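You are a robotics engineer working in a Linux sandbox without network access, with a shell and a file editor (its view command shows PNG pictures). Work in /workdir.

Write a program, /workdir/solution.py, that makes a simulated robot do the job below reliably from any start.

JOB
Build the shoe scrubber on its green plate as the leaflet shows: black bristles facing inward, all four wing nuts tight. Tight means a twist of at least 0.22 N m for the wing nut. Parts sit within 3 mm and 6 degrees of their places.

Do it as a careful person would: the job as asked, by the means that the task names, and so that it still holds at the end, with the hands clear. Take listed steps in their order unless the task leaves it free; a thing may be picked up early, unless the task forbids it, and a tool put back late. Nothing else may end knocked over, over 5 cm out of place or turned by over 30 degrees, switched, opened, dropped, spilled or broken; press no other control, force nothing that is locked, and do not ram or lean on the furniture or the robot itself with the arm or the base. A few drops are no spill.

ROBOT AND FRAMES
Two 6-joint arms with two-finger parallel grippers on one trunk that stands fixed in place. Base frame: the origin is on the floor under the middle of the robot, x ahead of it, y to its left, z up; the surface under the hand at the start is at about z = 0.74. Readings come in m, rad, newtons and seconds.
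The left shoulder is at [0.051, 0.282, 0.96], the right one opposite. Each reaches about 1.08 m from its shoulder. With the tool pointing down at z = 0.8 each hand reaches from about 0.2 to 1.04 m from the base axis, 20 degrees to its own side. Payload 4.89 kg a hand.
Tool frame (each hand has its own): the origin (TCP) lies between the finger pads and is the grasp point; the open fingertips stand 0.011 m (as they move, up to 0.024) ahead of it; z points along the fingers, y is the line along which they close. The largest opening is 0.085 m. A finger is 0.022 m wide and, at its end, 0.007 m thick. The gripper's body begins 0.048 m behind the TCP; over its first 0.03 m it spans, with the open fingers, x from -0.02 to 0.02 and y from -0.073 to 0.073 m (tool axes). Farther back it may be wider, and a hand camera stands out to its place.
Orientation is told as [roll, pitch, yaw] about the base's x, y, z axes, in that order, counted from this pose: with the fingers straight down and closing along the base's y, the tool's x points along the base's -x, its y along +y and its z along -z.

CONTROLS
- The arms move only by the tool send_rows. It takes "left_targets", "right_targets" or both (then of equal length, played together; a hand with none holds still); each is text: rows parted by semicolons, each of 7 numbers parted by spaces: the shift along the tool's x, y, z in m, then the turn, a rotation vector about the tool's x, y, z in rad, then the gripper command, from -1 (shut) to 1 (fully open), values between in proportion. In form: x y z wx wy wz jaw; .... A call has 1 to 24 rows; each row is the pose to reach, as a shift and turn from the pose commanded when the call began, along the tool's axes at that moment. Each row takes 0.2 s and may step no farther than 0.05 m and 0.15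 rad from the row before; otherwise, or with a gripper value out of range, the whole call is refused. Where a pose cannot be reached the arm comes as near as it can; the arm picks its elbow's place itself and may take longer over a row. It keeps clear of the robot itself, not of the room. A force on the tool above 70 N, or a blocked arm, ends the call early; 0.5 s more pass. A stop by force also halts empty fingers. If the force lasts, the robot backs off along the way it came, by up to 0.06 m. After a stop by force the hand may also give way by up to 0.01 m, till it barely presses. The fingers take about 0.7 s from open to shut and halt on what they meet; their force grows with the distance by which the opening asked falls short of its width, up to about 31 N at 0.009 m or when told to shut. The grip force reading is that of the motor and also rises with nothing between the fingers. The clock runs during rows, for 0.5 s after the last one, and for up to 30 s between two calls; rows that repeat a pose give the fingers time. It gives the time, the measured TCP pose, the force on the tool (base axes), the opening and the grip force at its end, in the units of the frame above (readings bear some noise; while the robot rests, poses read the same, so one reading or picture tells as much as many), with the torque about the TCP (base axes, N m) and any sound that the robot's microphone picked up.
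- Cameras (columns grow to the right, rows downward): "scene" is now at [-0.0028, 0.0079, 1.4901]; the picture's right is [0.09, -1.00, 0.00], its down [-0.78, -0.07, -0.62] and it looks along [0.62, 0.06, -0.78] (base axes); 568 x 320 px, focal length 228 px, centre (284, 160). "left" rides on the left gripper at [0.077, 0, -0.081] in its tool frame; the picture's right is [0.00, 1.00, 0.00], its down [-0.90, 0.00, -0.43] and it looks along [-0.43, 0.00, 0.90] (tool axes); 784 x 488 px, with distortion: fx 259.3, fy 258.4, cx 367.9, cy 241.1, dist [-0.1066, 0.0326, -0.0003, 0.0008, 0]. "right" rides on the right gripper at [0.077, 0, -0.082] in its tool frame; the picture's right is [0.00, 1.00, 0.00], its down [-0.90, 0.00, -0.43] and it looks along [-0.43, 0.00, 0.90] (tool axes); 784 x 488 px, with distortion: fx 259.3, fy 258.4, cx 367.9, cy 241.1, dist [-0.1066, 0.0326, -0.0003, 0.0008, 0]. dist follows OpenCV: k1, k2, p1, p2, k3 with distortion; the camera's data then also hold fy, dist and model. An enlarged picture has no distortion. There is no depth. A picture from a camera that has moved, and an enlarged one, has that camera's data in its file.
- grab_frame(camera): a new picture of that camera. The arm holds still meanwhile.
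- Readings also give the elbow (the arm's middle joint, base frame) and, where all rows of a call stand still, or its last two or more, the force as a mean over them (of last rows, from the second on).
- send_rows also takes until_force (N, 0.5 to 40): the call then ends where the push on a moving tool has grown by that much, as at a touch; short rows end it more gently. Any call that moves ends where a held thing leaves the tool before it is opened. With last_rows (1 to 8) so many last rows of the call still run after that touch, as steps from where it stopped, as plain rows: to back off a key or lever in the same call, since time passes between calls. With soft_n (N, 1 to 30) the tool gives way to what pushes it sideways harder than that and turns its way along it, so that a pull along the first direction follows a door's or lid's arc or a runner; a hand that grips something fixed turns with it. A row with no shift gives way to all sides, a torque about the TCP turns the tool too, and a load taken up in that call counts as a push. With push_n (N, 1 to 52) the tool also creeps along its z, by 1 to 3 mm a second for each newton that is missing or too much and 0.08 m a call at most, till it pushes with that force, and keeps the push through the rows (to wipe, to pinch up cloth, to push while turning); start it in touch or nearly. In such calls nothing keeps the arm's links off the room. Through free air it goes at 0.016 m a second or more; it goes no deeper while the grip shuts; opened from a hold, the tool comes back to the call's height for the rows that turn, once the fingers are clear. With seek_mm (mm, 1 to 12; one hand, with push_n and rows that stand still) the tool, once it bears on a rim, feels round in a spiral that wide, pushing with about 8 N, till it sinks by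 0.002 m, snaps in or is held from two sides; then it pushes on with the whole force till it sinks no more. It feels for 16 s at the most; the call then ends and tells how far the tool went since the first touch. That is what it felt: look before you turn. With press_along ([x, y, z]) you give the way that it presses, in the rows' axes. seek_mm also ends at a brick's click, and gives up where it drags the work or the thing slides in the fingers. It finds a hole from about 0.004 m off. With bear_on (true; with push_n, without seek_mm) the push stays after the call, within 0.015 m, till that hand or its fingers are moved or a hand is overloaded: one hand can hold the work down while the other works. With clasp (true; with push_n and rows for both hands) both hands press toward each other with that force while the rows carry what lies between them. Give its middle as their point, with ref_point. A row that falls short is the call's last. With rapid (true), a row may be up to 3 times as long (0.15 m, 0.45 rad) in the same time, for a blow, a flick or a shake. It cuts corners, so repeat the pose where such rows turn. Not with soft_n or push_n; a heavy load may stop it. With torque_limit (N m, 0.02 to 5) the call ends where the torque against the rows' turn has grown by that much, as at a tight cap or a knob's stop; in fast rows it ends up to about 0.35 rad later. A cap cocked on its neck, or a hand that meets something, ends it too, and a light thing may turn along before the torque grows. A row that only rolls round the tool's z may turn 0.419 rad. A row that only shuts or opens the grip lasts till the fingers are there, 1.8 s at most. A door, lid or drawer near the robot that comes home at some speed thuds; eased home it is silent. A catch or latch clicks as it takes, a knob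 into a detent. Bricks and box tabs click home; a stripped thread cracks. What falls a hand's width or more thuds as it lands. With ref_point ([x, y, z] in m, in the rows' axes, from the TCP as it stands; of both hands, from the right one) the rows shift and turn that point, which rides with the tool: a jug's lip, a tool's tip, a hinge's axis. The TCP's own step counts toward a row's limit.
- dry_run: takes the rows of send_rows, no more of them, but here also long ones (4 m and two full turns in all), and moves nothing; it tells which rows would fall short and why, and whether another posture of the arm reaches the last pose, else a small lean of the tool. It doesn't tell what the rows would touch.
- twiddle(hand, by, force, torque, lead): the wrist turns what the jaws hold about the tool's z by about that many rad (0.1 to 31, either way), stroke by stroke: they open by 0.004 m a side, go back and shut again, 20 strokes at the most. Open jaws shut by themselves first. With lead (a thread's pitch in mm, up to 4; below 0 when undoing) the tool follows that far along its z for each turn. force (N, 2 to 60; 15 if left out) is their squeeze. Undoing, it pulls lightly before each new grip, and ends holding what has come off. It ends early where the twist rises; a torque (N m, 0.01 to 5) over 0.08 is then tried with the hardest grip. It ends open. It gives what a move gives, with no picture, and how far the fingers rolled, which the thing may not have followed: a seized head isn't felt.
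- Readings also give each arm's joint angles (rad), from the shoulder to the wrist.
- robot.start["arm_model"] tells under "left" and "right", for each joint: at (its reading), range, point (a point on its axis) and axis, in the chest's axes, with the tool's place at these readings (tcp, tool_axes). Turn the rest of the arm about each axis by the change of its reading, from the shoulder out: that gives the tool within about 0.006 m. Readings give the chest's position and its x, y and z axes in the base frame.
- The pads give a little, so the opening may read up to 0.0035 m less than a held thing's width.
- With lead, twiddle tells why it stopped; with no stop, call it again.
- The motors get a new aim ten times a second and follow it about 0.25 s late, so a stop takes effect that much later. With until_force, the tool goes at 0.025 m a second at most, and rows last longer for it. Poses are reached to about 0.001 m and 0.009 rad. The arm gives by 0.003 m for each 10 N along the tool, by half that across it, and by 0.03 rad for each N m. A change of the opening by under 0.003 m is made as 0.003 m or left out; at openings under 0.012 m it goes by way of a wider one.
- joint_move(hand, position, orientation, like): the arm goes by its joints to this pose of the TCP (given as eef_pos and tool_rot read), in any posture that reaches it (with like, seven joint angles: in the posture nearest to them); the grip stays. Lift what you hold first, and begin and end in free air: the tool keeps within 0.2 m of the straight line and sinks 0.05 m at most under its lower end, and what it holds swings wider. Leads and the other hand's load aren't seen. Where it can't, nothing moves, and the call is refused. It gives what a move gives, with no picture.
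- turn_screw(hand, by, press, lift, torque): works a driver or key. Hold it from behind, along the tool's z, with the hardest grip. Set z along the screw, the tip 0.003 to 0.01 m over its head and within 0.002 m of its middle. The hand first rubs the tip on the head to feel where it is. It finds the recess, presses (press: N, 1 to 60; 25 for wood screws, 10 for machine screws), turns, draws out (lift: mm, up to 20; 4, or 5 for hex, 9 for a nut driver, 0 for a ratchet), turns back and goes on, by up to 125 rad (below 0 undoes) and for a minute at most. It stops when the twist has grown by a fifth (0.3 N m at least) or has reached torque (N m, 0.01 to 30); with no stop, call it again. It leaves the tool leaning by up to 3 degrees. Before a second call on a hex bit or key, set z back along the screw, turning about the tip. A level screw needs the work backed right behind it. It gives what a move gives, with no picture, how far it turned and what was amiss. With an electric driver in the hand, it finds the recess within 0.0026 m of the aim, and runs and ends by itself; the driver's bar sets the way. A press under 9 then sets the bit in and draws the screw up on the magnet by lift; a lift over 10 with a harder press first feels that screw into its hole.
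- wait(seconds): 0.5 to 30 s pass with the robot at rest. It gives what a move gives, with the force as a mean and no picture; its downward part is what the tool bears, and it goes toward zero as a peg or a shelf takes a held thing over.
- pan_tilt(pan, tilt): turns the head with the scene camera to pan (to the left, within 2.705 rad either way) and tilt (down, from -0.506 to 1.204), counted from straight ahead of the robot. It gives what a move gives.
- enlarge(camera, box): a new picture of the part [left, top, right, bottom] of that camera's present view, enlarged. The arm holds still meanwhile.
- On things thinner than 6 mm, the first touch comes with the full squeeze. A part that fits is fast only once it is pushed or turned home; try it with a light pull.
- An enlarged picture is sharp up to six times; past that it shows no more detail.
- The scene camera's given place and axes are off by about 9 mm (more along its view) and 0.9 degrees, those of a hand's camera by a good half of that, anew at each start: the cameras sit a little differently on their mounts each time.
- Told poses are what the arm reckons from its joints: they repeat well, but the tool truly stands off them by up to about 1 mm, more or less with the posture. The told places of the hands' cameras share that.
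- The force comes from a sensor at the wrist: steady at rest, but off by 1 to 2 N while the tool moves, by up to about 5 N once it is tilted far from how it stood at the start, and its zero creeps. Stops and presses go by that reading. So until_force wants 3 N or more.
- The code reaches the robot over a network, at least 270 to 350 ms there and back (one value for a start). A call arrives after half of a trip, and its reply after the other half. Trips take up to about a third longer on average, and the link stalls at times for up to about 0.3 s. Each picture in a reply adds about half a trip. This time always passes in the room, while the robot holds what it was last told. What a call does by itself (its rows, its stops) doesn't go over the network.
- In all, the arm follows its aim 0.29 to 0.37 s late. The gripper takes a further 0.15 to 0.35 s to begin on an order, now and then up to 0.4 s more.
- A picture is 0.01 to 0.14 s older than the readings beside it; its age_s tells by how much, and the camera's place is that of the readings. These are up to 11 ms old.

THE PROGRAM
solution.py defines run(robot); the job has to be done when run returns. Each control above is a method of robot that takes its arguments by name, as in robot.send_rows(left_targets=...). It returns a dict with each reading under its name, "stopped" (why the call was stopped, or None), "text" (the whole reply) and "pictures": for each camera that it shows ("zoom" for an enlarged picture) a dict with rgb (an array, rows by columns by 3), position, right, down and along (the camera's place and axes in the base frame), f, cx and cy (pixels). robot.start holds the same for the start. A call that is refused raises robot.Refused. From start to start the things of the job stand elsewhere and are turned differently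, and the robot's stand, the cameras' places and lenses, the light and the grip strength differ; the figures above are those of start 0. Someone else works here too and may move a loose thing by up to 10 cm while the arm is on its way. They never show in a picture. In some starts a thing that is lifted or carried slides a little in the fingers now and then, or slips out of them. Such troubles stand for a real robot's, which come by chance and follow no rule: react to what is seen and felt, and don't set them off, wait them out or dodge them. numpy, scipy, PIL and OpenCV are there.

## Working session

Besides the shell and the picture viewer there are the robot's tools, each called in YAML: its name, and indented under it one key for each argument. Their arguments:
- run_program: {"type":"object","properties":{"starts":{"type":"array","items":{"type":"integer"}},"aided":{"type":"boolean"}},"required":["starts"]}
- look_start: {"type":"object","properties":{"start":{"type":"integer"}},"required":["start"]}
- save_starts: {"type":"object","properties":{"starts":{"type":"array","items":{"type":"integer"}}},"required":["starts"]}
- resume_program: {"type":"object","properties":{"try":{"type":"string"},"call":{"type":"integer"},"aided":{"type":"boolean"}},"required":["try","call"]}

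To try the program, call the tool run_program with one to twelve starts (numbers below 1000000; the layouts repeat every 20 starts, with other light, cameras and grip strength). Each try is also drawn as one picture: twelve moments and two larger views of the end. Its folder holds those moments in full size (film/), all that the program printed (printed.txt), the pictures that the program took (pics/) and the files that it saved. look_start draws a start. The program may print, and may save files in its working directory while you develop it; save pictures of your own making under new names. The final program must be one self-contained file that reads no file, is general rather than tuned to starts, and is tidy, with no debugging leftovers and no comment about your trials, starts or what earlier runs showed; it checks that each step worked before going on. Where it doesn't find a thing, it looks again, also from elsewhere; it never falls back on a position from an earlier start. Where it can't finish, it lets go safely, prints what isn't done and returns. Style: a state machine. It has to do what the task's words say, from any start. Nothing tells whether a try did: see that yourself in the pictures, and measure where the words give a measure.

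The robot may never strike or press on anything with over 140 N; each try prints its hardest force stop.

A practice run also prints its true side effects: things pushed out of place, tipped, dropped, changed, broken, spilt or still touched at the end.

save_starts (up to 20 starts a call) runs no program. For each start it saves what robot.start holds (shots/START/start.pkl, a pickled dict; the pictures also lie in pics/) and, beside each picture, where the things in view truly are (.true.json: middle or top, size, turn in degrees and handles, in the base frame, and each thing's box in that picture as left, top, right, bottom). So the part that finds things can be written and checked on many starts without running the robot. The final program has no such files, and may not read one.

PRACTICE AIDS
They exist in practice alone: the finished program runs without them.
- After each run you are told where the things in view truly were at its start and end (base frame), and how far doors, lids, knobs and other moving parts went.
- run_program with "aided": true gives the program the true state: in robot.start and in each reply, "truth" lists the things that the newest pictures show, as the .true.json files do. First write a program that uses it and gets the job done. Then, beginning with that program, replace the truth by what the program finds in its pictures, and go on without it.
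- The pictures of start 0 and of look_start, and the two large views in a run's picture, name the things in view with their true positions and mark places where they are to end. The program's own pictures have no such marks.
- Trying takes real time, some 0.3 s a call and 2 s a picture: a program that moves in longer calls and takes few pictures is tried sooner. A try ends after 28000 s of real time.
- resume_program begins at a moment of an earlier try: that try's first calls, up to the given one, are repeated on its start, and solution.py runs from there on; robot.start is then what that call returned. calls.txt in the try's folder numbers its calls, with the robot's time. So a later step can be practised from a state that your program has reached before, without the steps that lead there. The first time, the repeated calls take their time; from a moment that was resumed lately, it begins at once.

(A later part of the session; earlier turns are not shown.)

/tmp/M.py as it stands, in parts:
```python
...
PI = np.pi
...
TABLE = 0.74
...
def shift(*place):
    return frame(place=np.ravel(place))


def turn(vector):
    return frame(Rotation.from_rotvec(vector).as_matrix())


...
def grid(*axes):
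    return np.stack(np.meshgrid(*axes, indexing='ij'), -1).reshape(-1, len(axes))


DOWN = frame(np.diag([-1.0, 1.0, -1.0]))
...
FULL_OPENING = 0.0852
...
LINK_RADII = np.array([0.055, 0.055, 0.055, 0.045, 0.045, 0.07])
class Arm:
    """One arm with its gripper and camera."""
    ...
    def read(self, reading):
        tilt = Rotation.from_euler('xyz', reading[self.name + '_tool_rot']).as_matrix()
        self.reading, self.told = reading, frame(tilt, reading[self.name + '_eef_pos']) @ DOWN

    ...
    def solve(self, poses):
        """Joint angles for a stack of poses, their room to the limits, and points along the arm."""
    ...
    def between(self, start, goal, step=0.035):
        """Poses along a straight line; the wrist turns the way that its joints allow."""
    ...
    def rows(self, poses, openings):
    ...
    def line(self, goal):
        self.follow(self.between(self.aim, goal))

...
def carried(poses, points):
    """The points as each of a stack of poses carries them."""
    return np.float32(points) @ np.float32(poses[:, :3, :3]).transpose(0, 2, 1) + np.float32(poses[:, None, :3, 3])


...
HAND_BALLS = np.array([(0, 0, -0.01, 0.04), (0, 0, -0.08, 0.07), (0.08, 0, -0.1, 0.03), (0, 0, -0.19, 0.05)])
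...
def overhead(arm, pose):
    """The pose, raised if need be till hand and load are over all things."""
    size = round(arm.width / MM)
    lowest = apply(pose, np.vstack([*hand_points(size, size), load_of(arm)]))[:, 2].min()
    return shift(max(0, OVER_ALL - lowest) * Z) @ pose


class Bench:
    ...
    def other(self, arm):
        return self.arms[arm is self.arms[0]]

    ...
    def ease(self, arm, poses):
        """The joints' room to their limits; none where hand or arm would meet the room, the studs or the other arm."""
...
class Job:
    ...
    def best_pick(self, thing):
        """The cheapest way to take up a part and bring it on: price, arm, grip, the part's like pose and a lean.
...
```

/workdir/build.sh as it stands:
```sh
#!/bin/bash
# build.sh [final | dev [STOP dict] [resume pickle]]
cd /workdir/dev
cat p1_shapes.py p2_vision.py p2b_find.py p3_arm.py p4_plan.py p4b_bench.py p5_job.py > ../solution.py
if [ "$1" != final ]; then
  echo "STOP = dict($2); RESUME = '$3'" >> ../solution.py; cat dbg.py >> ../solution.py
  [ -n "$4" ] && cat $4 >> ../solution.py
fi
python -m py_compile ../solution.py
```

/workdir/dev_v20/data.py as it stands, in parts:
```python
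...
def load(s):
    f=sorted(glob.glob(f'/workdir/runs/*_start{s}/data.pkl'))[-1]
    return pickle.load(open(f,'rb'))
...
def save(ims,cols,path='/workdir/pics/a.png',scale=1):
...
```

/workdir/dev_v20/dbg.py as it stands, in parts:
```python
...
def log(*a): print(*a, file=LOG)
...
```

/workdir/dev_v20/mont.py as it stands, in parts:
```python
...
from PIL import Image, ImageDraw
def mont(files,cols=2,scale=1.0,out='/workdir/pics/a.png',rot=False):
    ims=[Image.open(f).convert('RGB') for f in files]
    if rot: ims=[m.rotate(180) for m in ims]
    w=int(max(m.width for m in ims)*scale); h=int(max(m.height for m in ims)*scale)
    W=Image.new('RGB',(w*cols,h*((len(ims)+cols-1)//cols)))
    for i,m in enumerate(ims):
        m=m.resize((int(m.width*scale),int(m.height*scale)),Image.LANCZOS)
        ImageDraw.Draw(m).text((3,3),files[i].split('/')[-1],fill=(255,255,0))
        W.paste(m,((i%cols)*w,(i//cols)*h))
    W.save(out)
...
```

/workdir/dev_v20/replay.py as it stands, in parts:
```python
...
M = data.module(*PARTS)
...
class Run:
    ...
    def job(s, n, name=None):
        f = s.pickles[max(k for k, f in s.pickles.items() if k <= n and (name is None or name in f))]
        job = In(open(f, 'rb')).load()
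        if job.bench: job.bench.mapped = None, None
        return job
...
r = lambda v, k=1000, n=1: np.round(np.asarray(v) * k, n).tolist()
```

```bash
cd /workdir/runs/020_start38; sed -n '505,526p' log.txt | cut -c1-170; awk '$1>=602 && $1<=607' calls.txt | cut -c1-260; awk '$1>=1118 && $1<=1121' calls.txt | cut -c1-260; ls; sed -n '855,1020p' log.txt | grep "^[a-z]\|plan\|examine" | cut -c1-150 | tail -32
```

```text
  jaws 50.0 49.6
    #587 r {'push_n': 4, 'torque_limit': 0.15} pos [675.3, -149.7, 847.9] F [-0.4, -0.1, -0.3] T [0.08, -0.06, -0.24] w 14.8 row 6 (right hand): the torque grew by the am
  jaws 50.0 50.3
verify #594 t=1360 cpu=85 mem=337
  jaws 85.2 85.1
  settle wing nut q 0.96 moved [0.3, -0.3, 0.9] at [675.0, -149.0, 834.0] tilt 0 err [-1.3, 0.7, 0.6] true tilt 0
choose #597 t=1364 cpu=86 mem=337
  plan wing nut [466.0, -403.0, 757.0] price 34.8 right spare tool z [0.53, -0.25, -0.81] lean 0
  plan wing nut [440.0, -293.0, 748.0] price inf
inspect #597 t=1364 cpu=88 mem=337
  feel from [0.0, -1.0, -23.5, 5.0, 2.0, 1.0] to [0.2, -0.1, -0.8, 5.0, 1.0, -1.0] False [-0.1, -0.5, -0.3]
  feel from [-0.1, 0.1, -23.2, 0.0, -3.0, 2.0] to [-0.1, 0.1, -0.3, 0.0, -4.0, 4.0] False [0.1, -1.0, 0.7]
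  examine wing nut q 0.98 moved 2.7 at [468.0, -401.0, 757.0] tilt 90 err [-0.4, 1.2, -0.3] true tilt 90
  plan wing nut [468.0, -401.0, 757.0] price 36.5 right spare tool z [0.68, -0.2, -0.71] lean 0
pick #603 t=1380 cpu=91 mem=337
  jaws 85.2 85.1
  TROUBLE the arm fell short
recover #605 t=1388 cpu=91 mem=337
  feel from [0.3, -0.2, -0.3, -1.4, 0.0, -0.7] to [0.3, -0.2, -0.3, -1.4, 0.0, -0.7] False [-0.3, -0.7, 0.5]
  feel from [-0.0, 0.0, 30.0, 1.2, -0.0, 0.0] to [0.7, -0.1, 29.5, -0.0, -0.2, -1.6] True [-1.7, -0.4, -1.0]
  feel from [0.0, 0.0, 0.0, 0.0, -0.0, 0.0] to [0.0, 0.0, 0.0, 0.0, -0.0, 0.0] False [-1.7, -0.4, -1.1]
choose #610 t=1395 cpu=91 mem=337
602 1380.1 s send_rows
603 1380.4 s enlarge
604 1384.5 s send_rows
605 1388.5 s send_rows
606 1390.2 s send_rows
607 1391.4 s send_rows
1118 2563.9 s enlarge
1119 2566.0 s send_rows
1120 2568.2 s send_rows
calls.txt
film
film.png
log.txt
o_0061_examine.jpg
o_0065_settle.jpg
o_0071_held.jpg
o_0072_plate.jpg
o_0073_plate.jpg
o_0082_settle.jpg
o_0086_examine.jpg
o_0090_settle.jpg
o_0096_held.jpg
o_0097_plate.jpg
o_0098_plate.jpg
o_0107_settle.jpg
o_0111_examine.jpg
o_0115_settle.jpg
o_0121_held.jpg
o_0122_plate.jpg
o_0123_plate.jpg
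o_0131_settle.jpg
o_0136_examine.jpg
o_0140_settle.jpg
o_0146_held.jpg
o_0147_plate.jpg
o_0148_plate.jpg
o_0156_settle.jpg
o_0162_examine.jpg
o_0166_settle.jpg
o_0172_held.jpg
o_0173_plate.jpg
o_0174_plate.jpg
o_0182_settle.jpg
o_0189_examine.jpg
o_0193_settle.jpg
o_0199_held.jpg
o_0200_plate.jpg
o_0201_plate.jpg
o_0209_settle.jpg
o_0215_examine.jpg
o_0219_settle.jpg
o_0248_examine.jpg
o_0252_settle.jpg
o_0258_held.jpg
o_0259_plate.jpg
o_0260_plate.jpg
o_0268_settle.jpg
o_0276_examine.jpg
o_0280_settle.jpg
o_0286_held.jpg
o_0287_plate.jpg
o_0288_plate.jpg
o_0296_settle.jpg
o_0303_examine.jpg
o_0307_settle.jpg
o_0313_held.jpg
o_0314_plate.jpg
o_0315_plate.jpg
o_0323_settle.jpg
o_0329_examine.jpg
o_0333_settle.jpg
o_0339_held.jpg
o_0340_plate.jpg
o_0341_plate.jpg
o_0346_held.jpg
o_0347_plate.jpg
o_0348_plate.jpg
o_0353_held.jpg
o_0354_plate.jpg
o_0355_plate.jpg
o_0360_held.jpg
o_0361_plate.jpg
o_0362_plate.jpg
o_0369_settle.jpg
o_0373_examine.jpg
o_0377_settle.jpg
o_0383_held.jpg
o_0384_plate.jpg
o_0385_plate.jpg
o_0391_held.jpg
o_0392_plate.jpg
o_0393_plate.jpg
o_0398_held.jpg
o_0399_plate.jpg
o_0400_plate.jpg
o_0405_held.jpg
o_0406_plate.jpg
o_0407_plate.jpg
o_0415_settle.jpg
o_0421_examine.jpg
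o_0425_settle.jpg
o_0431_held.jpg
o_0432_plate.jpg
o_0433_plate.jpg
o_0495_settle.jpg
o_0501_examine.jpg
o_0506_settle.jpg
o_0513_held.jpg
o_0524_examine.jpg
o_0528_settle.jpg
o_0534_held.jpg
o_0535_plate.jpg
o_0536_plate.jpg
o_0597_settle.jpg
o_0603_examine.jpg
o_0634_examine.jpg
o_0665_examine.jpg
o_0696_examine.jpg
o_0727_examine.jpg
o_0758_examine.jpg
o_0789_examine.jpg
o_0820_examine.jpg
o_0851_examine.jpg
o_0882_examine.jpg
o_0913_examine.jpg
o_0917_settle.jpg
o_0923_held.jpg
o_0934_examine.jpg
o_0940_settle.jpg
o_0947_held.jpg
o_0960_examine.jpg
o_0965_settle.jpg
o_0971_held.jpg
o_0972_plate.jpg
o_0973_plate.jpg
o_1035_settle.jpg
o_1043_examine.jpg
o_1055_examine.jpg
o_1059_settle.jpg
o_1065_held.jpg
o_1077_examine.jpg
o_1081_settle.jpg
o_1114_examine.jpg
o_1118_settle.jpg
pics
printed.txt
s_0038_survey.pkl
s_0056_choose.pkl
s_0069_insert.pkl
s_0082_choose.pkl
s_0094_insert.pkl
s_0107_choose.pkl
s_0119_insert.pkl
s_0131_choose.pkl
s_0144_insert.pkl
s_0156_choose.pkl
s_0170_insert.pkl
s_0182_choose.pkl
s_0197_insert.pkl
s_0209_choose.pkl
s_0219_recover.pkl
s_0224_choose.pkl
s_0224_survey.pkl
s_0241_choose.pkl
s_0256_insert.pkl
s_0268_choose.pkl
s_0284_insert.pkl
s_0296_choose.pkl
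s_0311_insert.pkl
s_0323_choose.pkl
s_0337_insert.pkl
s_0369_choose.pkl
s_0381_insert.pkl
s_0415_choose.pkl
s_0429_insert.pkl
s_0435_tighten.pkl
s_0495_choose.pkl
s_0517_choose.pkl
s_0532_insert.pkl
s_0538_tighten.pkl
s_0597_choose.pkl
s_0605_recover.pkl
s_0610_choose.pkl
s_0610_survey.pkl
s_0628_choose.pkl
s_0636_recover.pkl
s_0641_choose.pkl
s_0641_survey.pkl
s_0659_choose.pkl
s_0667_recover.pkl
s_0672_choose.pkl
s_0672_survey.pkl
s_0690_choose.pkl
s_0698_recover.pkl
s_0703_choose.pkl
s_0703_survey.pkl
s_0721_choose.pkl
s_0729_recover.pkl
s_0734_choose.pkl
s_0734_survey.pkl
s_0752_choose.pkl
s_0760_recover.pkl
s_0765_choose.pkl
s_0765_survey.pkl
s_0783_choose.pkl
s_0791_recover.pkl
s_0796_choose.pkl
s_0796_survey.pkl
s_0814_choose.pkl
s_0822_recover.pkl
s_0827_choose.pkl
s_0827_survey.pkl
s_0845_choose.pkl
s_0853_recover.pkl
s_0858_choose.pkl
s_0858_survey.pkl
s_0876_choose.pkl
s_0884_recover.pkl
s_0889_choose.pkl
s_0889_survey.pkl
s_0907_choose.pkl
s_0927_choose.pkl
s_0951_choose.pkl
s_0969_insert.pkl
s_0976_tighten.pkl
s_1035_choose.pkl
s_1069_choose.pkl
s_1083_recover.pkl
s_1088_choose.pkl
s_1088_survey.pkl
s_1107_choose.pkl
s_1120_recover.pkl
solution.py
pick #934 t=2085 cpu=161 mem=337
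carry #944 t=2116 cpu=162 mem=337
set_down #944 t=2116 cpu=162 mem=337
choose #951 t=2135 cpu=162 mem=337
  plan wing nut [317.0, 8.0, 751.0] price 22.9 right  tool z [0.0, 0.0, -1.0] lean 0
inspect #951 t=2135 cpu=163 mem=337
  examine wing nut q 0.87 moved 1.8 at [315.0, 10.0, 751.0] tilt 0 err [-0.8, 0.7, 0.0] true tilt 0
  plan wing nut [315.0, 10.0, 751.0] price 5.9 left  tool z [-0.0, -0.0, -1.0] lean 0
pick #960 t=2160 cpu=165 mem=337
carry #969 t=2187 cpu=166 mem=337
insert #969 t=2187 cpu=166 mem=337
tighten #976 t=2205 cpu=166 mem=337
verify #1032 t=2343 cpu=166 mem=337
choose #1035 t=2350 cpu=167 mem=337
  plan wing nut [440.0, -293.0, 748.0] price inf
inspect #1035 t=2350 cpu=168 mem=337
  examine wing nut q 0.95 moved 1.7 at [439.0, -292.0, 749.0] tilt 130 err [-1.1, 0.7, 0.9] true tilt 128
  plan wing nut [439.0, -292.0, 749.0] price inf
shove #1043 t=2373 cpu=170 mem=337
inspect #1048 t=2393 cpu=171 mem=337
  examine wing nut q 0.96 moved 6.0 at [400.0, -254.0, 747.0] tilt 118 err [-1.3, 0.7, 0.4] true tilt 120
  plan wing nut [400.0, -254.0, 747.0] price 91.1 right spare tool z [-0.24, 0.16, -0.96] lean 0
pick #1055 t=2407 cpu=173 mem=337
carry #1063 t=2429 cpu=173 mem=337
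set_down #1063 t=2429 cpu=174 mem=337
choose #1069 t=2445 cpu=174 mem=337
  plan wing nut [317.0, 8.0, 748.0] price 30.7 left spare tool z [0.71, 0.0, -0.71] lean 0
inspect #1069 t=2445 cpu=175 mem=337
  examine wing nut q 0.99 moved 3.6 at [318.0, 5.0, 748.0] tilt 90 err [-0.3, 0.8, -0.4] true tilt 90
  plan wing nut [318.0, 5.0, 748.0] price 32.4 left spare tool z [0.71, 0.0, -0.71] lean 0
pick #1077 t=2468 cpu=177 mem=337
recover #1083 t=2485 cpu=177 mem=337
```

```bash
cd /workdir/dev; cat > x_dry.py <<'E'
def run(robot):
    arm = Arm(robot, 'right'); other = Arm(robot, 'left')
    other.line(other.park); arm.line(shift(0.5, -0.2, 1.0) @ DOWN)
    rng = np.random.default_rng(1); out = []
    t0 = time.time()
    while len(out) < 900 and time.time() - t0 < 420:
        tilt, way = rng.uniform(0, 1.0), rng.uniform(-PI, PI)
        pose = shift(rng.uniform(0.2, 0.56), rng.uniform(-0.55, 0.2), rng.uniform(0.76, 0.98)) @ turn(tilt * np.array([np.cos(way), np.sin(way), 0])) @ turn(rng.uniform(-PI, PI) * Z) @ DOWN
        j, room, links = arm.solve(pose[None])
        if room[0] < 0.04 or np.any(links[0, :, 2] - LINK_RADII < TABLE + 0.065): continue
        if links[0, :3, 0].min() > 0.36 and rng.uniform() < 0.8: continue
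        poses = arm.between(arm.aim, pose)
        poses = [poses[int(k)] for k in np.unique(np.linspace(0, len(poses) - 1, 6).round())]
        try: text = robot.dry_run(right_targets=arm.rows(poses, [FULL_OPENING] * len(poses)))['text']
        except robot.Refused as e: text = 'REFUSED %s' % e
        out.append((poses, text))
    pickle.dump(out, open('dry.pkl', 'wb'))
    print(len(out), time.time() - t0)
E
cd ..; ./build.sh dev "" "" x_dry.py
```

```text
(no output)
```

run_program:
  starts: [18]
  aided: true

```text
start 18: the program ran to its end; ended at 281 s after 902 calls; force stops 0; side effects: none; picture: runs/021_start18/film.png
truly, at the start (base frame, m): green scrubber plate middle [0.607, -0.046, 0.789], turned 165.0 degrees; red bottom brush middle [0.622, 0.132, 0.769], turned -90.0 degrees; red bottom brush middle [0.622, 0.196, 0.769], turned -90.0 degrees; red bottom brush middle [0.622, 0.26, 0.769], turned -90.0 degrees; scraper bar middle [0.62, 0.33, 0.766], turned 0.0 degrees; black side brush middle [0.622, -0.23, 0.764], turned -90.0 degrees; scraper bar middle [0.62, -0.42, 0.766], turned 0.0 degrees; black side brush middle [0.665, -0.336, 0.764], turned 88.0 degrees; spacer sleeve middle [0.48, 0.323, 0.764], turned -90.0 degrees; spacer sleeve middle [0.402, 0.132, 0.755], turned 150.0 degrees; spacer sleeve middle [0.474, 0.157, 0.764], turned -178.0 degrees; spacer sleeve middle [0.406, 0.183, 0.755], turned 7.0 degrees; wing nut middle [0.467, -0.404, 0.757], turned -106.0 degrees; wing nut middle [0.421, -0.459, 0.748], turned -11.0 degrees; wing nut middle [0.48, -0.351, 0.76], turned 0.0 degrees; wing nut middle [0.44, -0.293, 0.748], turned -118.0 degrees
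truly, at the end (base frame, m): green scrubber plate middle [0.607, -0.046, 0.789], turned 165.0 degrees; red bottom brush middle [0.622, 0.132, 0.769], turned -90.0 degrees; red bottom brush middle [0.622, 0.196, 0.769], turned -90.0 degrees; red bottom brush middle [0.622, 0.26, 0.769], turned -90.0 degrees; scraper bar middle [0.62, 0.33, 0.766], turned 0.0 degrees; black side brush middle [0.622, -0.23, 0.764], turned -90.0 degrees; scraper bar middle [0.62, -0.42, 0.766], turned 0.0 degrees; black side brush middle [0.665, -0.336, 0.764], turned 88.0 degrees; spacer sleeve middle [0.48, 0.323, 0.764], turned -90.0 degrees; spacer sleeve middle [0.402, 0.132, 0.755], turned 150.0 degrees; spacer sleeve middle [0.474, 0.157, 0.764], turned -178.0 degrees; spacer sleeve middle [0.406, 0.183, 0.755], turned 7.0 degrees; wing nut middle [0.467, -0.404, 0.757], turned -106.0 degrees; wing nut middle [0.421, -0.459, 0.748], turned -11.0 degrees; wing nut middle [0.48, -0.351, 0.76], turned 0.0 degrees; wing nut middle [0.44, -0.293, 0.748], turned -118.0 degrees
900 229.0163860321045
```

```bash
cd /workdir/dev; cat > t19.py <<'E'
import pickle, collections, re
D = pickle.load(open('/workdir/runs/021_start18/dry.pkl', 'rb'))
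C = collections.Counter(re.sub(r'[-\d.]+', '#', t.split('clock')[0])[:330] for p, t in D)
for k, n in C.most_common(9): print(n, k, '\n')
E
python t19.py
```

```text
827 every row is in reach 

48 right hand would fall short: row # (row #: the arm would meet the robot's body; short by # m and # rad; no clear posture reaches the last pose from here; it does with the tool turned by [#, #, #] rad about the base axes) 

15 right hand would fall short: row # (row #: the arm would meet the other arm; short by # m and # rad; no clear posture reaches the last pose from here; it does with the tool turned by [#, #, #] rad about the base axes) 

6 right hand would fall short: row # (row #: the arm would meet the robot's body; short by # m and # rad; no clear posture reaches the last pose from here) 

2 right hand would fall short: row #, # (row #: the arm would meet the robot's body; short by # m and # rad; no clear posture reaches the last pose from here; it does with the tool turned by [#, #, #] rad about the base axes) 

1 right hand would fall short: row #, # (row #: the arm would meet the robot's body; short by # m and # rad; no clear posture reaches the last pose from here) 

1 right hand would fall short: row # (row #: the arm would meet the other arm; short by # m and # rad; no clear posture reaches the last pose from here) 
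```

```bash
cd /workdir/dev; cat > t19.py <<'E'
from replay import *
D = pickle.load(open('/workdir/runs/021_start18/dry.pkl', 'rb'))
R = Run('020_start38'); job = R.job(597, 'choose'); arm = job.arms[1]
P = np.array([p[-1] for p, t in D]); body = np.array(['body' in t for p, t in D]); oth = np.array(['other arm' in t for p, t in D])
short = np.array([float((re.findall(r'short by ([\d.]+)', t) or [0])[-1]) for p, t in D])
j, room, links = arm.solve(P)
for k in np.flatnonzero(body): print(r(links[k, 0], 1000, 0), r(links[k, 1], 1000, 0), r(links[k, 2], 1000, 0), r(j[k, :5], 1, 2), short[k]) if k < 520 else None
import matplotlib; matplotlib.use('Agg'); import matplotlib.pyplot as plt
f, ax = plt.subplots(2, 3, figsize=(15, 9))
for a, i in zip(ax[0], range(3)):
    a.scatter(*links[~body & ~oth, i, :2].T, s=4, c='g'); a.scatter(*links[body, i, :2].T, s=12, c='r'); a.scatter(*links[oth, i, :2].T, s=12, c='b'); a.set_aspect(1); a.grid()
for a, (u, v) in zip(ax[1], ((2, 3), (1, 2), (3, 4))):
    a.scatter(j[~body, u], j[~body, v], s=4, c='g'); a.scatter(j[body, u], j[body, v], s=12, c='r'); a.grid(); a.set_title((u, v))
plt.tight_layout(); plt.savefig('/workdir/pics/a.png', dpi=80)
E
python t19.py 2>&1 | tail -45
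```

```text
[277.0, -307.0, 1069.0] [178.0, -297.0, 1059.0] [165.0, -430.0, 1059.0] [-0.1, -0.35, 2.8, 2.55, 1.59] 0.007
[296.0, -527.0, 1027.0] [240.0, -445.0, 1035.0] [129.0, -521.0, 1035.0] [-0.97, -0.15, 2.8, 2.57, 1.13] 0.013
[291.0, -503.0, 1117.0] [239.0, -434.0, 1168.0] [132.0, -515.0, 1168.0] [-0.92, -0.62, 2.55, 1.4, 1.6] 0.049
[227.0, -478.0, 1214.0] [190.0, -385.0, 1214.0] [66.0, -434.0, 1214.0] [-1.2, -1.07, 2.51, 1.44, 1.59] 0.068
[266.0, -334.0, 1042.0] [176.0, -311.0, 1078.0] [143.0, -441.0, 1078.0] [-0.25, -0.55, 2.79, 1.87, 0.81] 0.007
[298.0, -422.0, 1187.0] [224.0, -370.0, 1229.0] [148.0, -480.0, 1229.0] [-0.6, -0.73, 2.42, 1.26, 1.43] 0.021
[181.0, -550.0, 1087.0] [191.0, -461.0, 1130.0] [57.0, -446.0, 1130.0] [-1.68, -1.02, 2.72, 1.26, 1.19] 0.049
[121.0, 70.0, 998.0] [82.0, -22.0, 1000.0] [206.0, -74.0, 1000.0] [1.17, 0.45, 2.18, 2.61, 2.01] 0.03
[235.0, -410.0, 1161.0] [173.0, -344.0, 1118.0] [75.0, -436.0, 1118.0] [-0.82, -1.04, 2.76, 2.16, 1.85] 0.036
[233.0, -283.0, 1080.0] [133.0, -285.0, 1079.0] [135.0, -419.0, 1079.0] [0.02, -0.61, 2.81, 2.21, 1.58] 0.013
[241.0, -59.0, 1035.0] [169.0, -128.0, 1046.0] [262.0, -224.0, 1046.0] [0.77, 0.18, 2.41, 2.48, 1.45] 0.013
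[281.0, -381.0, 1151.0] [197.0, -339.0, 1186.0] [137.0, -459.0, 1186.0] [-0.47, -0.78, 2.55, 1.41, 1.18] 0.003
[256.0, -367.0, 1135.0] [167.0, -323.0, 1150.0] [108.0, -444.0, 1150.0] [-0.45, -0.89, 2.66, 1.62, 1.72] 0.038
[202.0, -403.0, 1196.0] [157.0, -315.0, 1188.0] [38.0, -376.0, 1188.0] [-1.1, -1.36, 2.57, 1.28, 1.16] 0.037
[60.0, -155.0, 1031.0] [10.0, -241.0, 1022.0] [125.0, -309.0, 1022.0] [1.04, -0.05, 2.8, 2.84, 2.34] 0.011
[236.0, -333.0, 1086.0] [140.0, -304.0, 1087.0] [102.0, -432.0, 1087.0] [-0.29, -0.84, 2.82, 1.97, 1.21] 0.02
[71.0, -66.0, 979.0] [30.0, -157.0, 982.0] [153.0, -211.0, 982.0] [1.15, 0.32, 2.58, 2.87, 2.26] 0.024
[246.0, -343.0, 1137.0] [151.0, -310.0, 1138.0] [107.0, -436.0, 1138.0] [-0.34, -0.9, 2.69, 1.78, 1.34] 0.007
[133.0, -112.0, 964.0] [81.0, -178.0, 908.0] [186.0, -261.0, 908.0] [0.9, 0.66, 2.63, 3.88, 1.55] 0.026
[199.0, -543.0, 1132.0] [195.0, -446.0, 1158.0] [62.0, -452.0, 1158.0] [-1.53, -1.01, 2.65, 1.38, 1.2] 0.057
[248.0, -430.0, 1139.0] [182.0, -355.0, 1144.0] [81.0, -444.0, 1144.0] [-0.85, -1.0, 2.69, 1.64, 1.63] 0.025
[241.0, -624.0, 1136.0] [224.0, -544.0, 1194.0] [93.0, -572.0, 1194.0] [-1.36, -0.52, 2.44, 1.3, 1.53] 0.072
[334.0, -398.0, 993.0] [250.0, -359.0, 954.0] [195.0, -481.0, 954.0] [-0.43, 0.44, 2.79, 3.62, 1.7] 0.008
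[122.0, -536.0, 1108.0] [172.0, -509.0, 1190.0] [108.0, -391.0, 1190.0] [-2.65, -1.38, 2.56, 0.2, 1.62] 0.05
[304.0, 176.0, 997.0] [252.0, 99.0, 1033.0] [362.0, 23.0, 1033.0] [0.97, 0.63, 1.7, 1.97, 1.28] 0.019
[338.0, -398.0, 974.0] [248.0, -358.0, 959.0] [193.0, -480.0, 959.0] [-0.42, 0.41, 2.79, 3.35, 0.91] 0.005
[234.0, -587.0, 1148.0] [214.0, -495.0, 1184.0] [83.0, -524.0, 1184.0] [-1.35, -0.69, 2.53, 1.47, 1.62] 0.065
[203.0, -533.0, 1056.0] [197.0, -449.0, 1110.0] [63.0, -460.0, 1110.0] [-1.49, -0.91, 2.77, 1.28, 1.54] 0.019
[169.0, -262.0, 1140.0] [83.0, -279.0, 1092.0] [108.0, -411.0, 1092.0] [0.19, -0.81, 2.8, 2.49, 1.08] 0.016
[294.0, -340.0, 1086.0] [204.0, -317.0, 1050.0] [172.0, -447.0, 1050.0] [-0.24, -0.27, 2.79, 2.9, 1.42] 0.003
[264.0, 4.0, 930.0] [207.0, -58.0, 877.0] [307.0, -148.0, 877.0] [0.83, 0.78, 2.19, 3.53, 0.91] 0.012
[215.0, -430.0, 1141.0] [172.0, -344.0, 1115.0] [52.0, -403.0, 1115.0] [-1.11, -1.29, 2.76, 1.74, 1.61] 0.069
[122.0, -502.0, 1164.0] [196.0, -446.0, 1199.0] [116.0, -339.0, 1199.0] [-2.49, -1.5, 2.51, 0.65, 1.16] 0.044
[196.0, -504.0, 1143.0] [194.0, -408.0, 1169.0] [60.0, -411.0, 1169.0] [-1.55, -1.2, 2.63, 1.17, 1.48] 0.06
[193.0, -348.0, 1177.0] [112.0, -294.0, 1152.0] [38.0, -405.0, 1152.0] [-0.59, -1.31, 2.67, 1.61, 1.22] 0.006
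Traceback (most recent call last):
  File "/workdir/dev/t19.py", line 8, in <module>
    import matplotlib; matplotlib.use('Agg'); import matplotlib.pyplot as plt
    ^^^^^^^^^^^^^^^^^
ModuleNotFoundError: No module named 'matplotlib'
```

```bash
cd /workdir/dev; cat > t19.py <<'E'
from replay import *
D = pickle.load(open('/workdir/runs/021_start18/dry.pkl', 'rb'))
R = Run('020_start38'); job = R.job(597, 'choose'); arm = job.arms[1]
P = np.array([p[-1] for p, t in D]); body = np.array(['body' in t for p, t in D]); oth = np.array(['other arm' in t for p, t in D])
j, room, links = arm.solve(P)
ims = []
for i, (u, v, sx, sy) in enumerate([(links[:, 0, 0], links[:, 0, 1], (-.1, .7), (-.8, .4)), (links[:, 1, 0], links[:, 1, 1], (-.1, .7), (-.8, .4)), (j[:, 2], j[:, 3], (1.5, 3), (0, 4.8))]):
    im = np.full((720, 480, 3), 255, np.uint8)
    f = lambda a, b: (int((a - sx[0]) / (sx[1] - sx[0]) * 480), int(720 - (b - sy[0]) / (sy[1] - sy[0]) * 720))
    for g in np.arange(-1, 5, .1 if i < 2 else .25): cv2.line(im, f(g, -9), f(g, 9), (220,) * 3 if abs(g) > .01 else (0,) * 3); cv2.line(im, f(-9, g), f(9, g), (220,) * 3 if abs(g) > .01 else (0,) * 3)
    for k in np.argsort(body | oth): cv2.circle(im, f(u[k], v[k]), 3 if body[k] or oth[k] else 2, (255, 0, 0) if body[k] else (0, 0, 255) if oth[k] else (0, 160, 0), -1)
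    ims.append(im)
data.save(ims, 3)
for k in np.flatnonzero(oth): print(r(P[k, :3, 3], 1000, 0), r(links[k, 0], 1000, 0), r(job.bench.ease(arm, P[k:k+1]), 1, 2))
for n in (597, 1107):
    job = R.job(n, 'choose'); t = [t for t in job.loose if t.kind == 'wing nut'][0]
    p, a, g, pose, lean = job.best_pick(t); tool = pose @ g.pose
    for T in (tool, M.overhead(a, tool)):
        jj, _, l = a.solve(T[None]); print(n, r(T[:3, 2], 1, 2), r(jj[0], 1, 2), r(l[0, :3], 1000, 0))
E
python t19.py 2>&1 | tail -45
```

```text
[374.0, 121.0, 853.0] [212.0, 237.0, 991.0] [0.31]
[227.0, 172.0, 879.0] [56.0, 171.0, 1050.0] [0.49]
[282.0, 189.0, 959.0] [89.0, 185.0, 1105.0] [0.38]
[237.0, 90.0, 894.0] [89.0, 197.0, 1053.0] [0.47]
[363.0, 160.0, 772.0] [263.0, 327.0, 915.0] [0.52]
[247.0, 156.0, 898.0] [251.0, 296.0, 1095.0] [-1.0]
[239.0, 185.0, 836.0] [63.0, 171.0, 1002.0] [0.48]
[211.0, 178.0, 874.0] [209.0, 190.0, 1116.0] [0.86]
[264.0, 161.0, 940.0] [299.0, 314.0, 1124.0] [-1.0]
[347.0, 193.0, 971.0] [287.0, 343.0, 1151.0] [-1.0]
[348.0, 98.0, 762.0] [179.0, 181.0, 913.0] [0.36]
[206.0, 185.0, 763.0] [103.0, 171.0, 981.0] [0.85]
[220.0, 148.0, 970.0] [51.0, 179.0, 1141.0] [0.46]
[201.0, 184.0, 973.0] [211.0, 214.0, 1213.0] [1.23]
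[279.0, 159.0, 771.0] [170.0, 217.0, 979.0] [0.3]
[259.0, 109.0, 927.0] [95.0, 182.0, 1090.0] [0.43]
597 [0.53, -0.25, -0.81] [-0.2, 0.66, 2.73, 4.0, 1.71, 0.01] [[328.0, -337.0, 973.0], [248.0, -321.0, 916.0], [222.0, -452.0, 916.0]]
597 [0.53, -0.25, -0.81] [-0.2, 0.04, 2.72, 3.36, 1.71, 0.01] [[328.0, -337.0, 1079.0], [248.0, -321.0, 1021.0], [222.0, -452.0, 1021.0]]
1107 [0.09, 0.0, -1.0] [0.78, 0.44, 2.21, 2.71, 1.63, 0.77] [[296.0, 5.0, 1005.0], [226.0, -66.0, 999.0], [320.0, -161.0, 999.0]]
1107 [0.09, 0.0, -1.0] [0.78, 0.19, 2.13, 2.38, 1.63, 0.77] [[296.0, 5.0, 1116.0], [226.0, -66.0, 1110.0], [320.0, -161.0, 1110.0]]
```

View /workdir/pics/a.png

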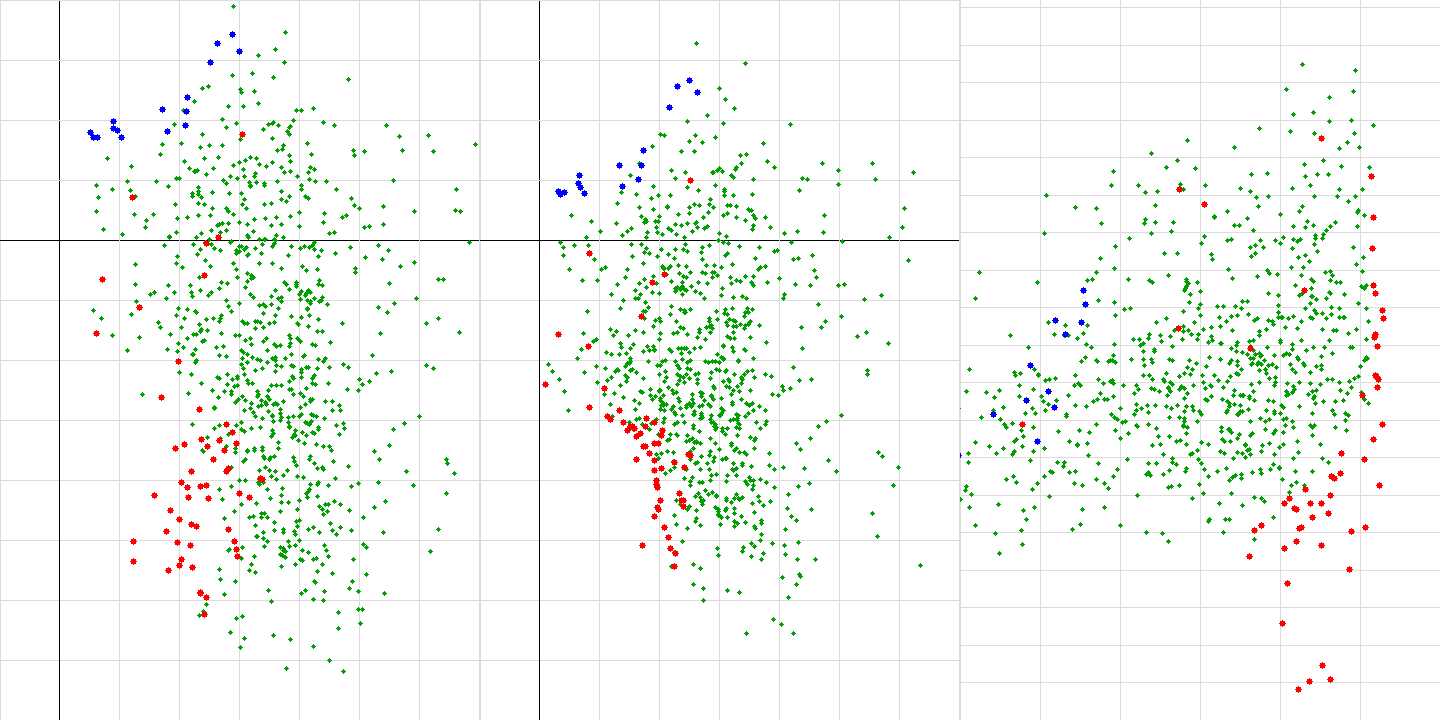

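```bash
cd /workdir/dev; cat > t19.py <<'E'
from replay import *
D = pickle.load(open('/workdir/runs/021_start18/dry.pkl', 'rb'))
R = Run('020_start38'); job = R.job(597, 'choose'); arm = job.arms[1]
P = np.array([p[-1] for p, t in D]); bad = np.array(['short' in t for p, t in D]); oth = np.array(['other arm' in t for p, t in D])
j, room, links = arm.solve(P)
balls = np.concatenate([links, M.carried(P, M.HAND_BALLS[:, :3])], 1); rad = np.r_[M.LINK_RADII, M.HAND_BALLS[:, 3]]
ok0 = (job.bench.ease(arm, P) > -0.5) | ~oth
hand = [0, 6, 7, 8, 9]
near = (np.linalg.norm((balls[:, hand] - arm.base)[..., :2], axis=2) - rad[hand]).min(1)
front = (balls[:, hand, 0] - rad[hand]).min(1)
print('n', len(P), 'bad', bad.sum())
for E in (2.75,):
  for N in (0.14, 0.16, 0.18, 0.2):
    for F in (0.08, 0.1, 0.12, 0.14):
        ok = ok0 & (j[:, 2] < E) & (near > N) & (front > F)
        print(E, N, F, 'missed', (ok & bad).sum(), 'lost', (~ok & ~bad).sum())
ok = ok0 & (j[:, 2] < 2.75) & (near > .16) & (front > .12)
for k in np.flatnonzero(ok & bad): print(r(P[k, :3, 3], 1000, 0), r(links[k, 0], 1000, 0), r(j[k], 1, 2), r(near[k]), r(front[k]), D[k][1][28:130])
E
python t19.py 2>&1 | tail -45
```

```text
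n 900 bad 73
2.75 0.14 0.08 missed 13 lost 55
2.75 0.14 0.1 missed 13 lost 58
2.75 0.14 0.12 missed 11 lost 71
2.75 0.14 0.14 missed 10 lost 88
2.75 0.16 0.08 missed 10 lost 69
2.75 0.16 0.1 missed 10 lost 72
2.75 0.16 0.12 missed 8 lost 85
2.75 0.16 0.14 missed 7 lost 101
2.75 0.18 0.08 missed 10 lost 85
2.75 0.18 0.1 missed 10 lost 88
2.75 0.18 0.12 missed 8 lost 100
2.75 0.18 0.14 missed 7 lost 116
2.75 0.2 0.08 missed 10 lost 115
2.75 0.2 0.1 missed 10 lost 118
2.75 0.2 0.12 missed 8 lost 130
2.75 0.2 0.14 missed 7 lost 145
[374.0, 121.0, 853.0] [212.0, 237.0, 991.0] [1.14, 0.71, 1.61, 2.04, 2.51, 0.72] 541.3 157.4  row 6 (row 6: the arm would meet the other arm; short by 0.024 m and 0.087 rad; no clear posture reac
[201.0, -55.0, 796.0] [241.0, -59.0, 1035.0] [0.77, 0.18, 2.41, 2.48, 1.45, 2.91] 325.3 144.4  row 6 (row 6: the arm would meet the robot's body; short by 0.013 m and 0.07 rad; no clear posture re
[363.0, 160.0, 772.0] [263.0, 327.0, 915.0] [1.13, 0.99, 1.16, 1.5, 2.3, 1.67] 618.1 207.7  row 6 (row 6: the arm would meet the other arm; short by 0.017 m and 0.052 rad; no clear posture reac
[201.0, 146.0, 780.0] [304.0, 176.0, 997.0] [0.97, 0.63, 1.7, 1.97, 1.28, -0.78] 506.1 165.2  row 6 (row 6: the arm would meet the robot's body; short by 0.019 m and 0.07 rad; no clear posture re
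[222.0, 181.0, 770.0] [264.0, 4.0, 930.0] [0.83, 0.78, 2.19, 3.53, 0.91, 2.42] 415.7 166.2  row 6 (row 6: the arm would meet the robot's body; short by 0.012 m and 0.035 rad; no clear posture r
[211.0, 178.0, 874.0] [209.0, 190.0, 1116.0] [1.12, 0.46, 1.71, 2.13, 1.6, -2.2] 550.2 140.5  row 6 (row 6: the arm would meet the other arm; short by 0.005 m and 0.035 rad; no clear posture reac
[348.0, 98.0, 762.0] [179.0, 181.0, 913.0] [1.16, 0.79, 1.83, 2.57, 2.47, -0.63] 500.3 123.6  row 6 (row 6: the arm would meet the other arm; short by 0.005 m and 0.017 rad; no clear posture reac
[203.0, 163.0, 803.0] [245.0, -7.0, 971.0] [0.85, 0.64, 2.26, 3.44, 0.94, 2.27] 397.7 146.7  row 6 (row 6: the arm would meet the robot's body; short by 0.019 m and 0.052 rad; no clear posture r
```

```bash
cd /workdir/dev; cat > stats.py <<'E'
"""Per insertion: kind, arm and where each attempt ended (mm above the seat)."""
import sys, re, glob, collections
tot = collections.defaultdict(lambda: [0, 0, 0])
for f in sorted(sum((glob.glob('/workdir/runs/%s*/log.txt' % a) for a in sys.argv[1:]), [])):
    text = open(f).read(); out = []
    blocks = re.split(r'\n(?=[a-z_]+ #)', text); kind = arm = None
    for b in blocks:
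        for m in re.finditer(r'plan (.*?) \[.*?price \S+ (left|right)', b): kind, arm = m.groups()
        if b.startswith('insert'):
            att = []
            for a in b.split('  held ')[1:]:
                z = [abs(float(v)) for v in re.findall(r'feel from \[[^]]*\] to \[[^,]*, [^,]*, ([^,]*),', a)]
                att.append(('%.0f' % z[0] if z else '?') + ('s' if 'seek_mm' in a else ''))
            bad = 'TROUBLE' in b
            if att: tot[kind][0] += len(att); tot[kind][1] += not bad; tot[kind][2] += len(att) == 1 and not bad
            out.append('%s%s:%s%s' % (kind.split()[0][:3], arm[0].upper(), ','.join(att), '!' * bad))
    print(f.split('/')[3][4:], ' '.join(out))
print({k: 'attempts %d done %d first %d' % tuple(v) for k, v in tot.items()})
E
python stats.py 020; grep -h -A1 seek_mm ../runs/020*/log.txt | cut -c1-260 | head -24
```

```text
start14 redL:11,5 redL:4 redL:8,8,12,16,11,8! redL:9,10,7 scrR:84,84,84,84,83,83! scrL:61,4 scrR:! scrR:88,84,83,84,84,79! scrR:91,92,78,86,?!
start19 redL:5 redL:4 redL:4 scrR:4 scrL:4 sleL:3 sleL:3 sleL:4 sleL:3 sidR:49,49,49,48,49,49! sidR:49,49,49,49,49,49! sidR:50,50,50,46 sidR:49,46,50,50,50,31! sidL:4 winL:11 winL:12 winL:11 winL:11
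start23 redL:5 redL:5 redL:7 scrL:5 scrR:58,54,65,3 sleL:79s sleL:4 sleL:! sleL:4 sleR:4 sidR:32,32,32 sidR:32,32,52,32,5 winL:11 winL:! winR:10 winL:12 winR:11
start24 redL:10,11,5 redL:10,11,9,12,10,12! redL:6 redL:4 scrL:3 scrR:4 sleL:4 sleL:4 sleL:4 sleL:4 sidR:32,49,49,50,31,50! sidR:51,32 sidL:32,32,4 winL:12 winL:12 winR:12 winL:18s
start27 redL:5 redL:5 redL:4 scrL:4 scrL:3 sleL:4 sleL:4 sleL:4 sleL:67s,2 sidR:50,50,50,45,50,50! sidR:50,50,50,50,50,51! sidL:4 sidR:50,50,50,50,50,50! sidL:49,4 winR:19s winL:18s winL:18s
start28 redL:5 redL:5 redL:5 scrL:65,3 scrR:83,84,83,3 sleL:5 sleL:4 sleL:4 sleR:5 sidR:4 sidR:! sidR:32,47,50,45,50,31 winL:12 winL:19s winR:12 winR:12
start33 redL:10,10,14,12,9,4 redL:5 redL:5 scrL:4 scrL:67 sleL:4 sleL:4 sleL:4 sleL:4 sidL:4 sidR:! sidR:48,49,50,32,50,31 winL:12 winL:20s winL:12 winL:! winL:11
start38 redL:5 redL:4 redL:5 scrL:4 scrR:64 sleL:4 sleL:4 sleR:4 sleL:4 sidR:49,46,50,5 sidR:32,49,50,31 winR:14 winR:11 winL:18s
start40 redL:5 redL:5 redL:8,8,13,9,13,9! redL:5 scrL:65,14 scrR:66,65,83,63,80,63! scrR:65,80,83,64,81,64! scrL:83,66,64,81,66,84! scrL:65,4 sleL:5 sleL:19 sleL:4 sleL:4 sidR:50,50,50,50,51,50! sidL:32 sidL:4 winL:19s winL:12 winL:20s winL:23s
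{'red brush': 'attempts 55 done 27 first 23', 'scraper bar': 'attempts 62 done 17 first 11', 'sleeve': 'attempts 33 done 32 first 31', 'side brush': 'attempts 93 done 16 first 6', 'wing nut': 'attempts 30 done 30 first 30'}
    #238 l {'push_n': 8, 'seek_mm': 3} pos [707.8, 158.1, 802.2] F [0.1, -0.6, 0.6] T [0.12, 0.06, 0.0] w 18.9 row 2 (left hand): it sank and bears again, or is held from
        0.0, 0.0], [0.0, 1.0, 0.0], [0.0, 0.0, 1.0]] | head pan, tilt: [0.002, 0.901] | stopped in row 2 (left hand): it sank and bears again, or is held from two sides; the commanded pose is now the measured one
--
    #1018 l {'push_n': 8, 'seek_mm': 3} pos [796.6, 183.8, 857.9] F [2.1, 0.6, 1.6] T [-0.06, 0.29, -0.04] w 16.0 row 2 (left hand): it sank and bears again, or is held from
        , 0.0, 0.0], [0.0, 1.0, 0.0], [0.0, 0.0, 1.0]] | head pan, tilt: [0.0, 0.901] | stopped in row 2 (left hand): it sank and bears again, or is held from two sides; the commanded pose is now the measured one
--
    #297 l {'push_n': 8, 'seek_mm': 3} pos [880.6, -24.6, 862.6] F [-2.2, 2.1, 0.7] T [-0.07, -0.09, 0.07] w 18.9 row 2 (left hand): it sank and bears again, or is held from
        [0.0001, 1.0, -0.0001], [0.0, 0.0001, 1.0]] | head pan, tilt: [-0.002, 0.899] | stopped in row 2 (left hand): it sank and bears again, or is held from two sides; the commanded pose is now the measured one
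--
    #676 r {'push_n': 8, 'seek_mm': 3} pos [718.7, -39.0, 855.3] F [-0.4, 0.4, 1.2] T [-0.05, -0.14, 0.05] w 16.0 row 2 (right hand): it sank and bears again, or is held fro
        0, 0.0], [0.0, 1.0, 0.0], [0.0, 0.0, 1.0]] | head pan, tilt: [-0.002, 0.899] | stopped in row 2 (right hand): it sank and bears again, or is held from two sides; the commanded pose is now the measured one
--
    #781 l {'push_n': 8, 'seek_mm': 3} pos [709.6, 147.7, 850.2] F [-1.6, 1.3, 0.7] T [-0.11, -0.2, -0.03] w 16.0 row 2 (left hand): it sank and bears again, or is held from
        .0, 0.0], [0.0, 1.0, 0.0], [0.0, 0.0, 1.0]] | head pan, tilt: [-0.002, 0.899] | stopped in row 2 (left hand): it sank and bears again, or is held from two sides; the commanded pose is now the measured one
--
    #886 l {'push_n': 8, 'seek_mm': 3} pos [875.3, 154.1, 856.3] F [0.3, 1.5, 0.7] T [-0.1, -0.19, -0.01] w 16.0 row 2 (left hand): it sank and bears again, or is held from
        .0, 0.0], [0.0, 1.0, 0.0], [0.0, 0.0, 1.0]] | head pan, tilt: [-0.002, 0.899] | stopped in row 2 (left hand): it sank and bears again, or is held from two sides; the commanded pose is now the measured one
--
    #668 l {'push_n': 8, 'seek_mm': 3} pos [730.2, 106.1, 858.0] F [0.3, 1.1, 1.5] T [-0.11, 0.08, 0.0] w 16.0 row 2 (left hand): it sank and bears again, or is held from
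         0.0], [0.0001, 1.0, 0.0], [0.0, 0.0, 1.0]] | head pan, tilt: [-0.002, 0.902] | stopped in row 2 (left hand): it sank and bears again, or is held from two sides; the commanded pose is now the measured one
--
    #684 l {'push_n': 8, 'seek_mm': 3} pos [783.3, 238.6, 856.8] F [-1.4, -0.2, 1.1] T [-0.08, -0.07, 0.04] w 15.7 row 2 (left hand): it sank and bears again, or is held from
        -0.0001, 1.0, 0.0001], [0.0, -0.0001, 1.0]] | head pan, tilt: [-0.002, 0.899] | stopped in row 2 (left hand): it sank and bears again, or is held from two sides; the commanded pose is now the measured one
--
```

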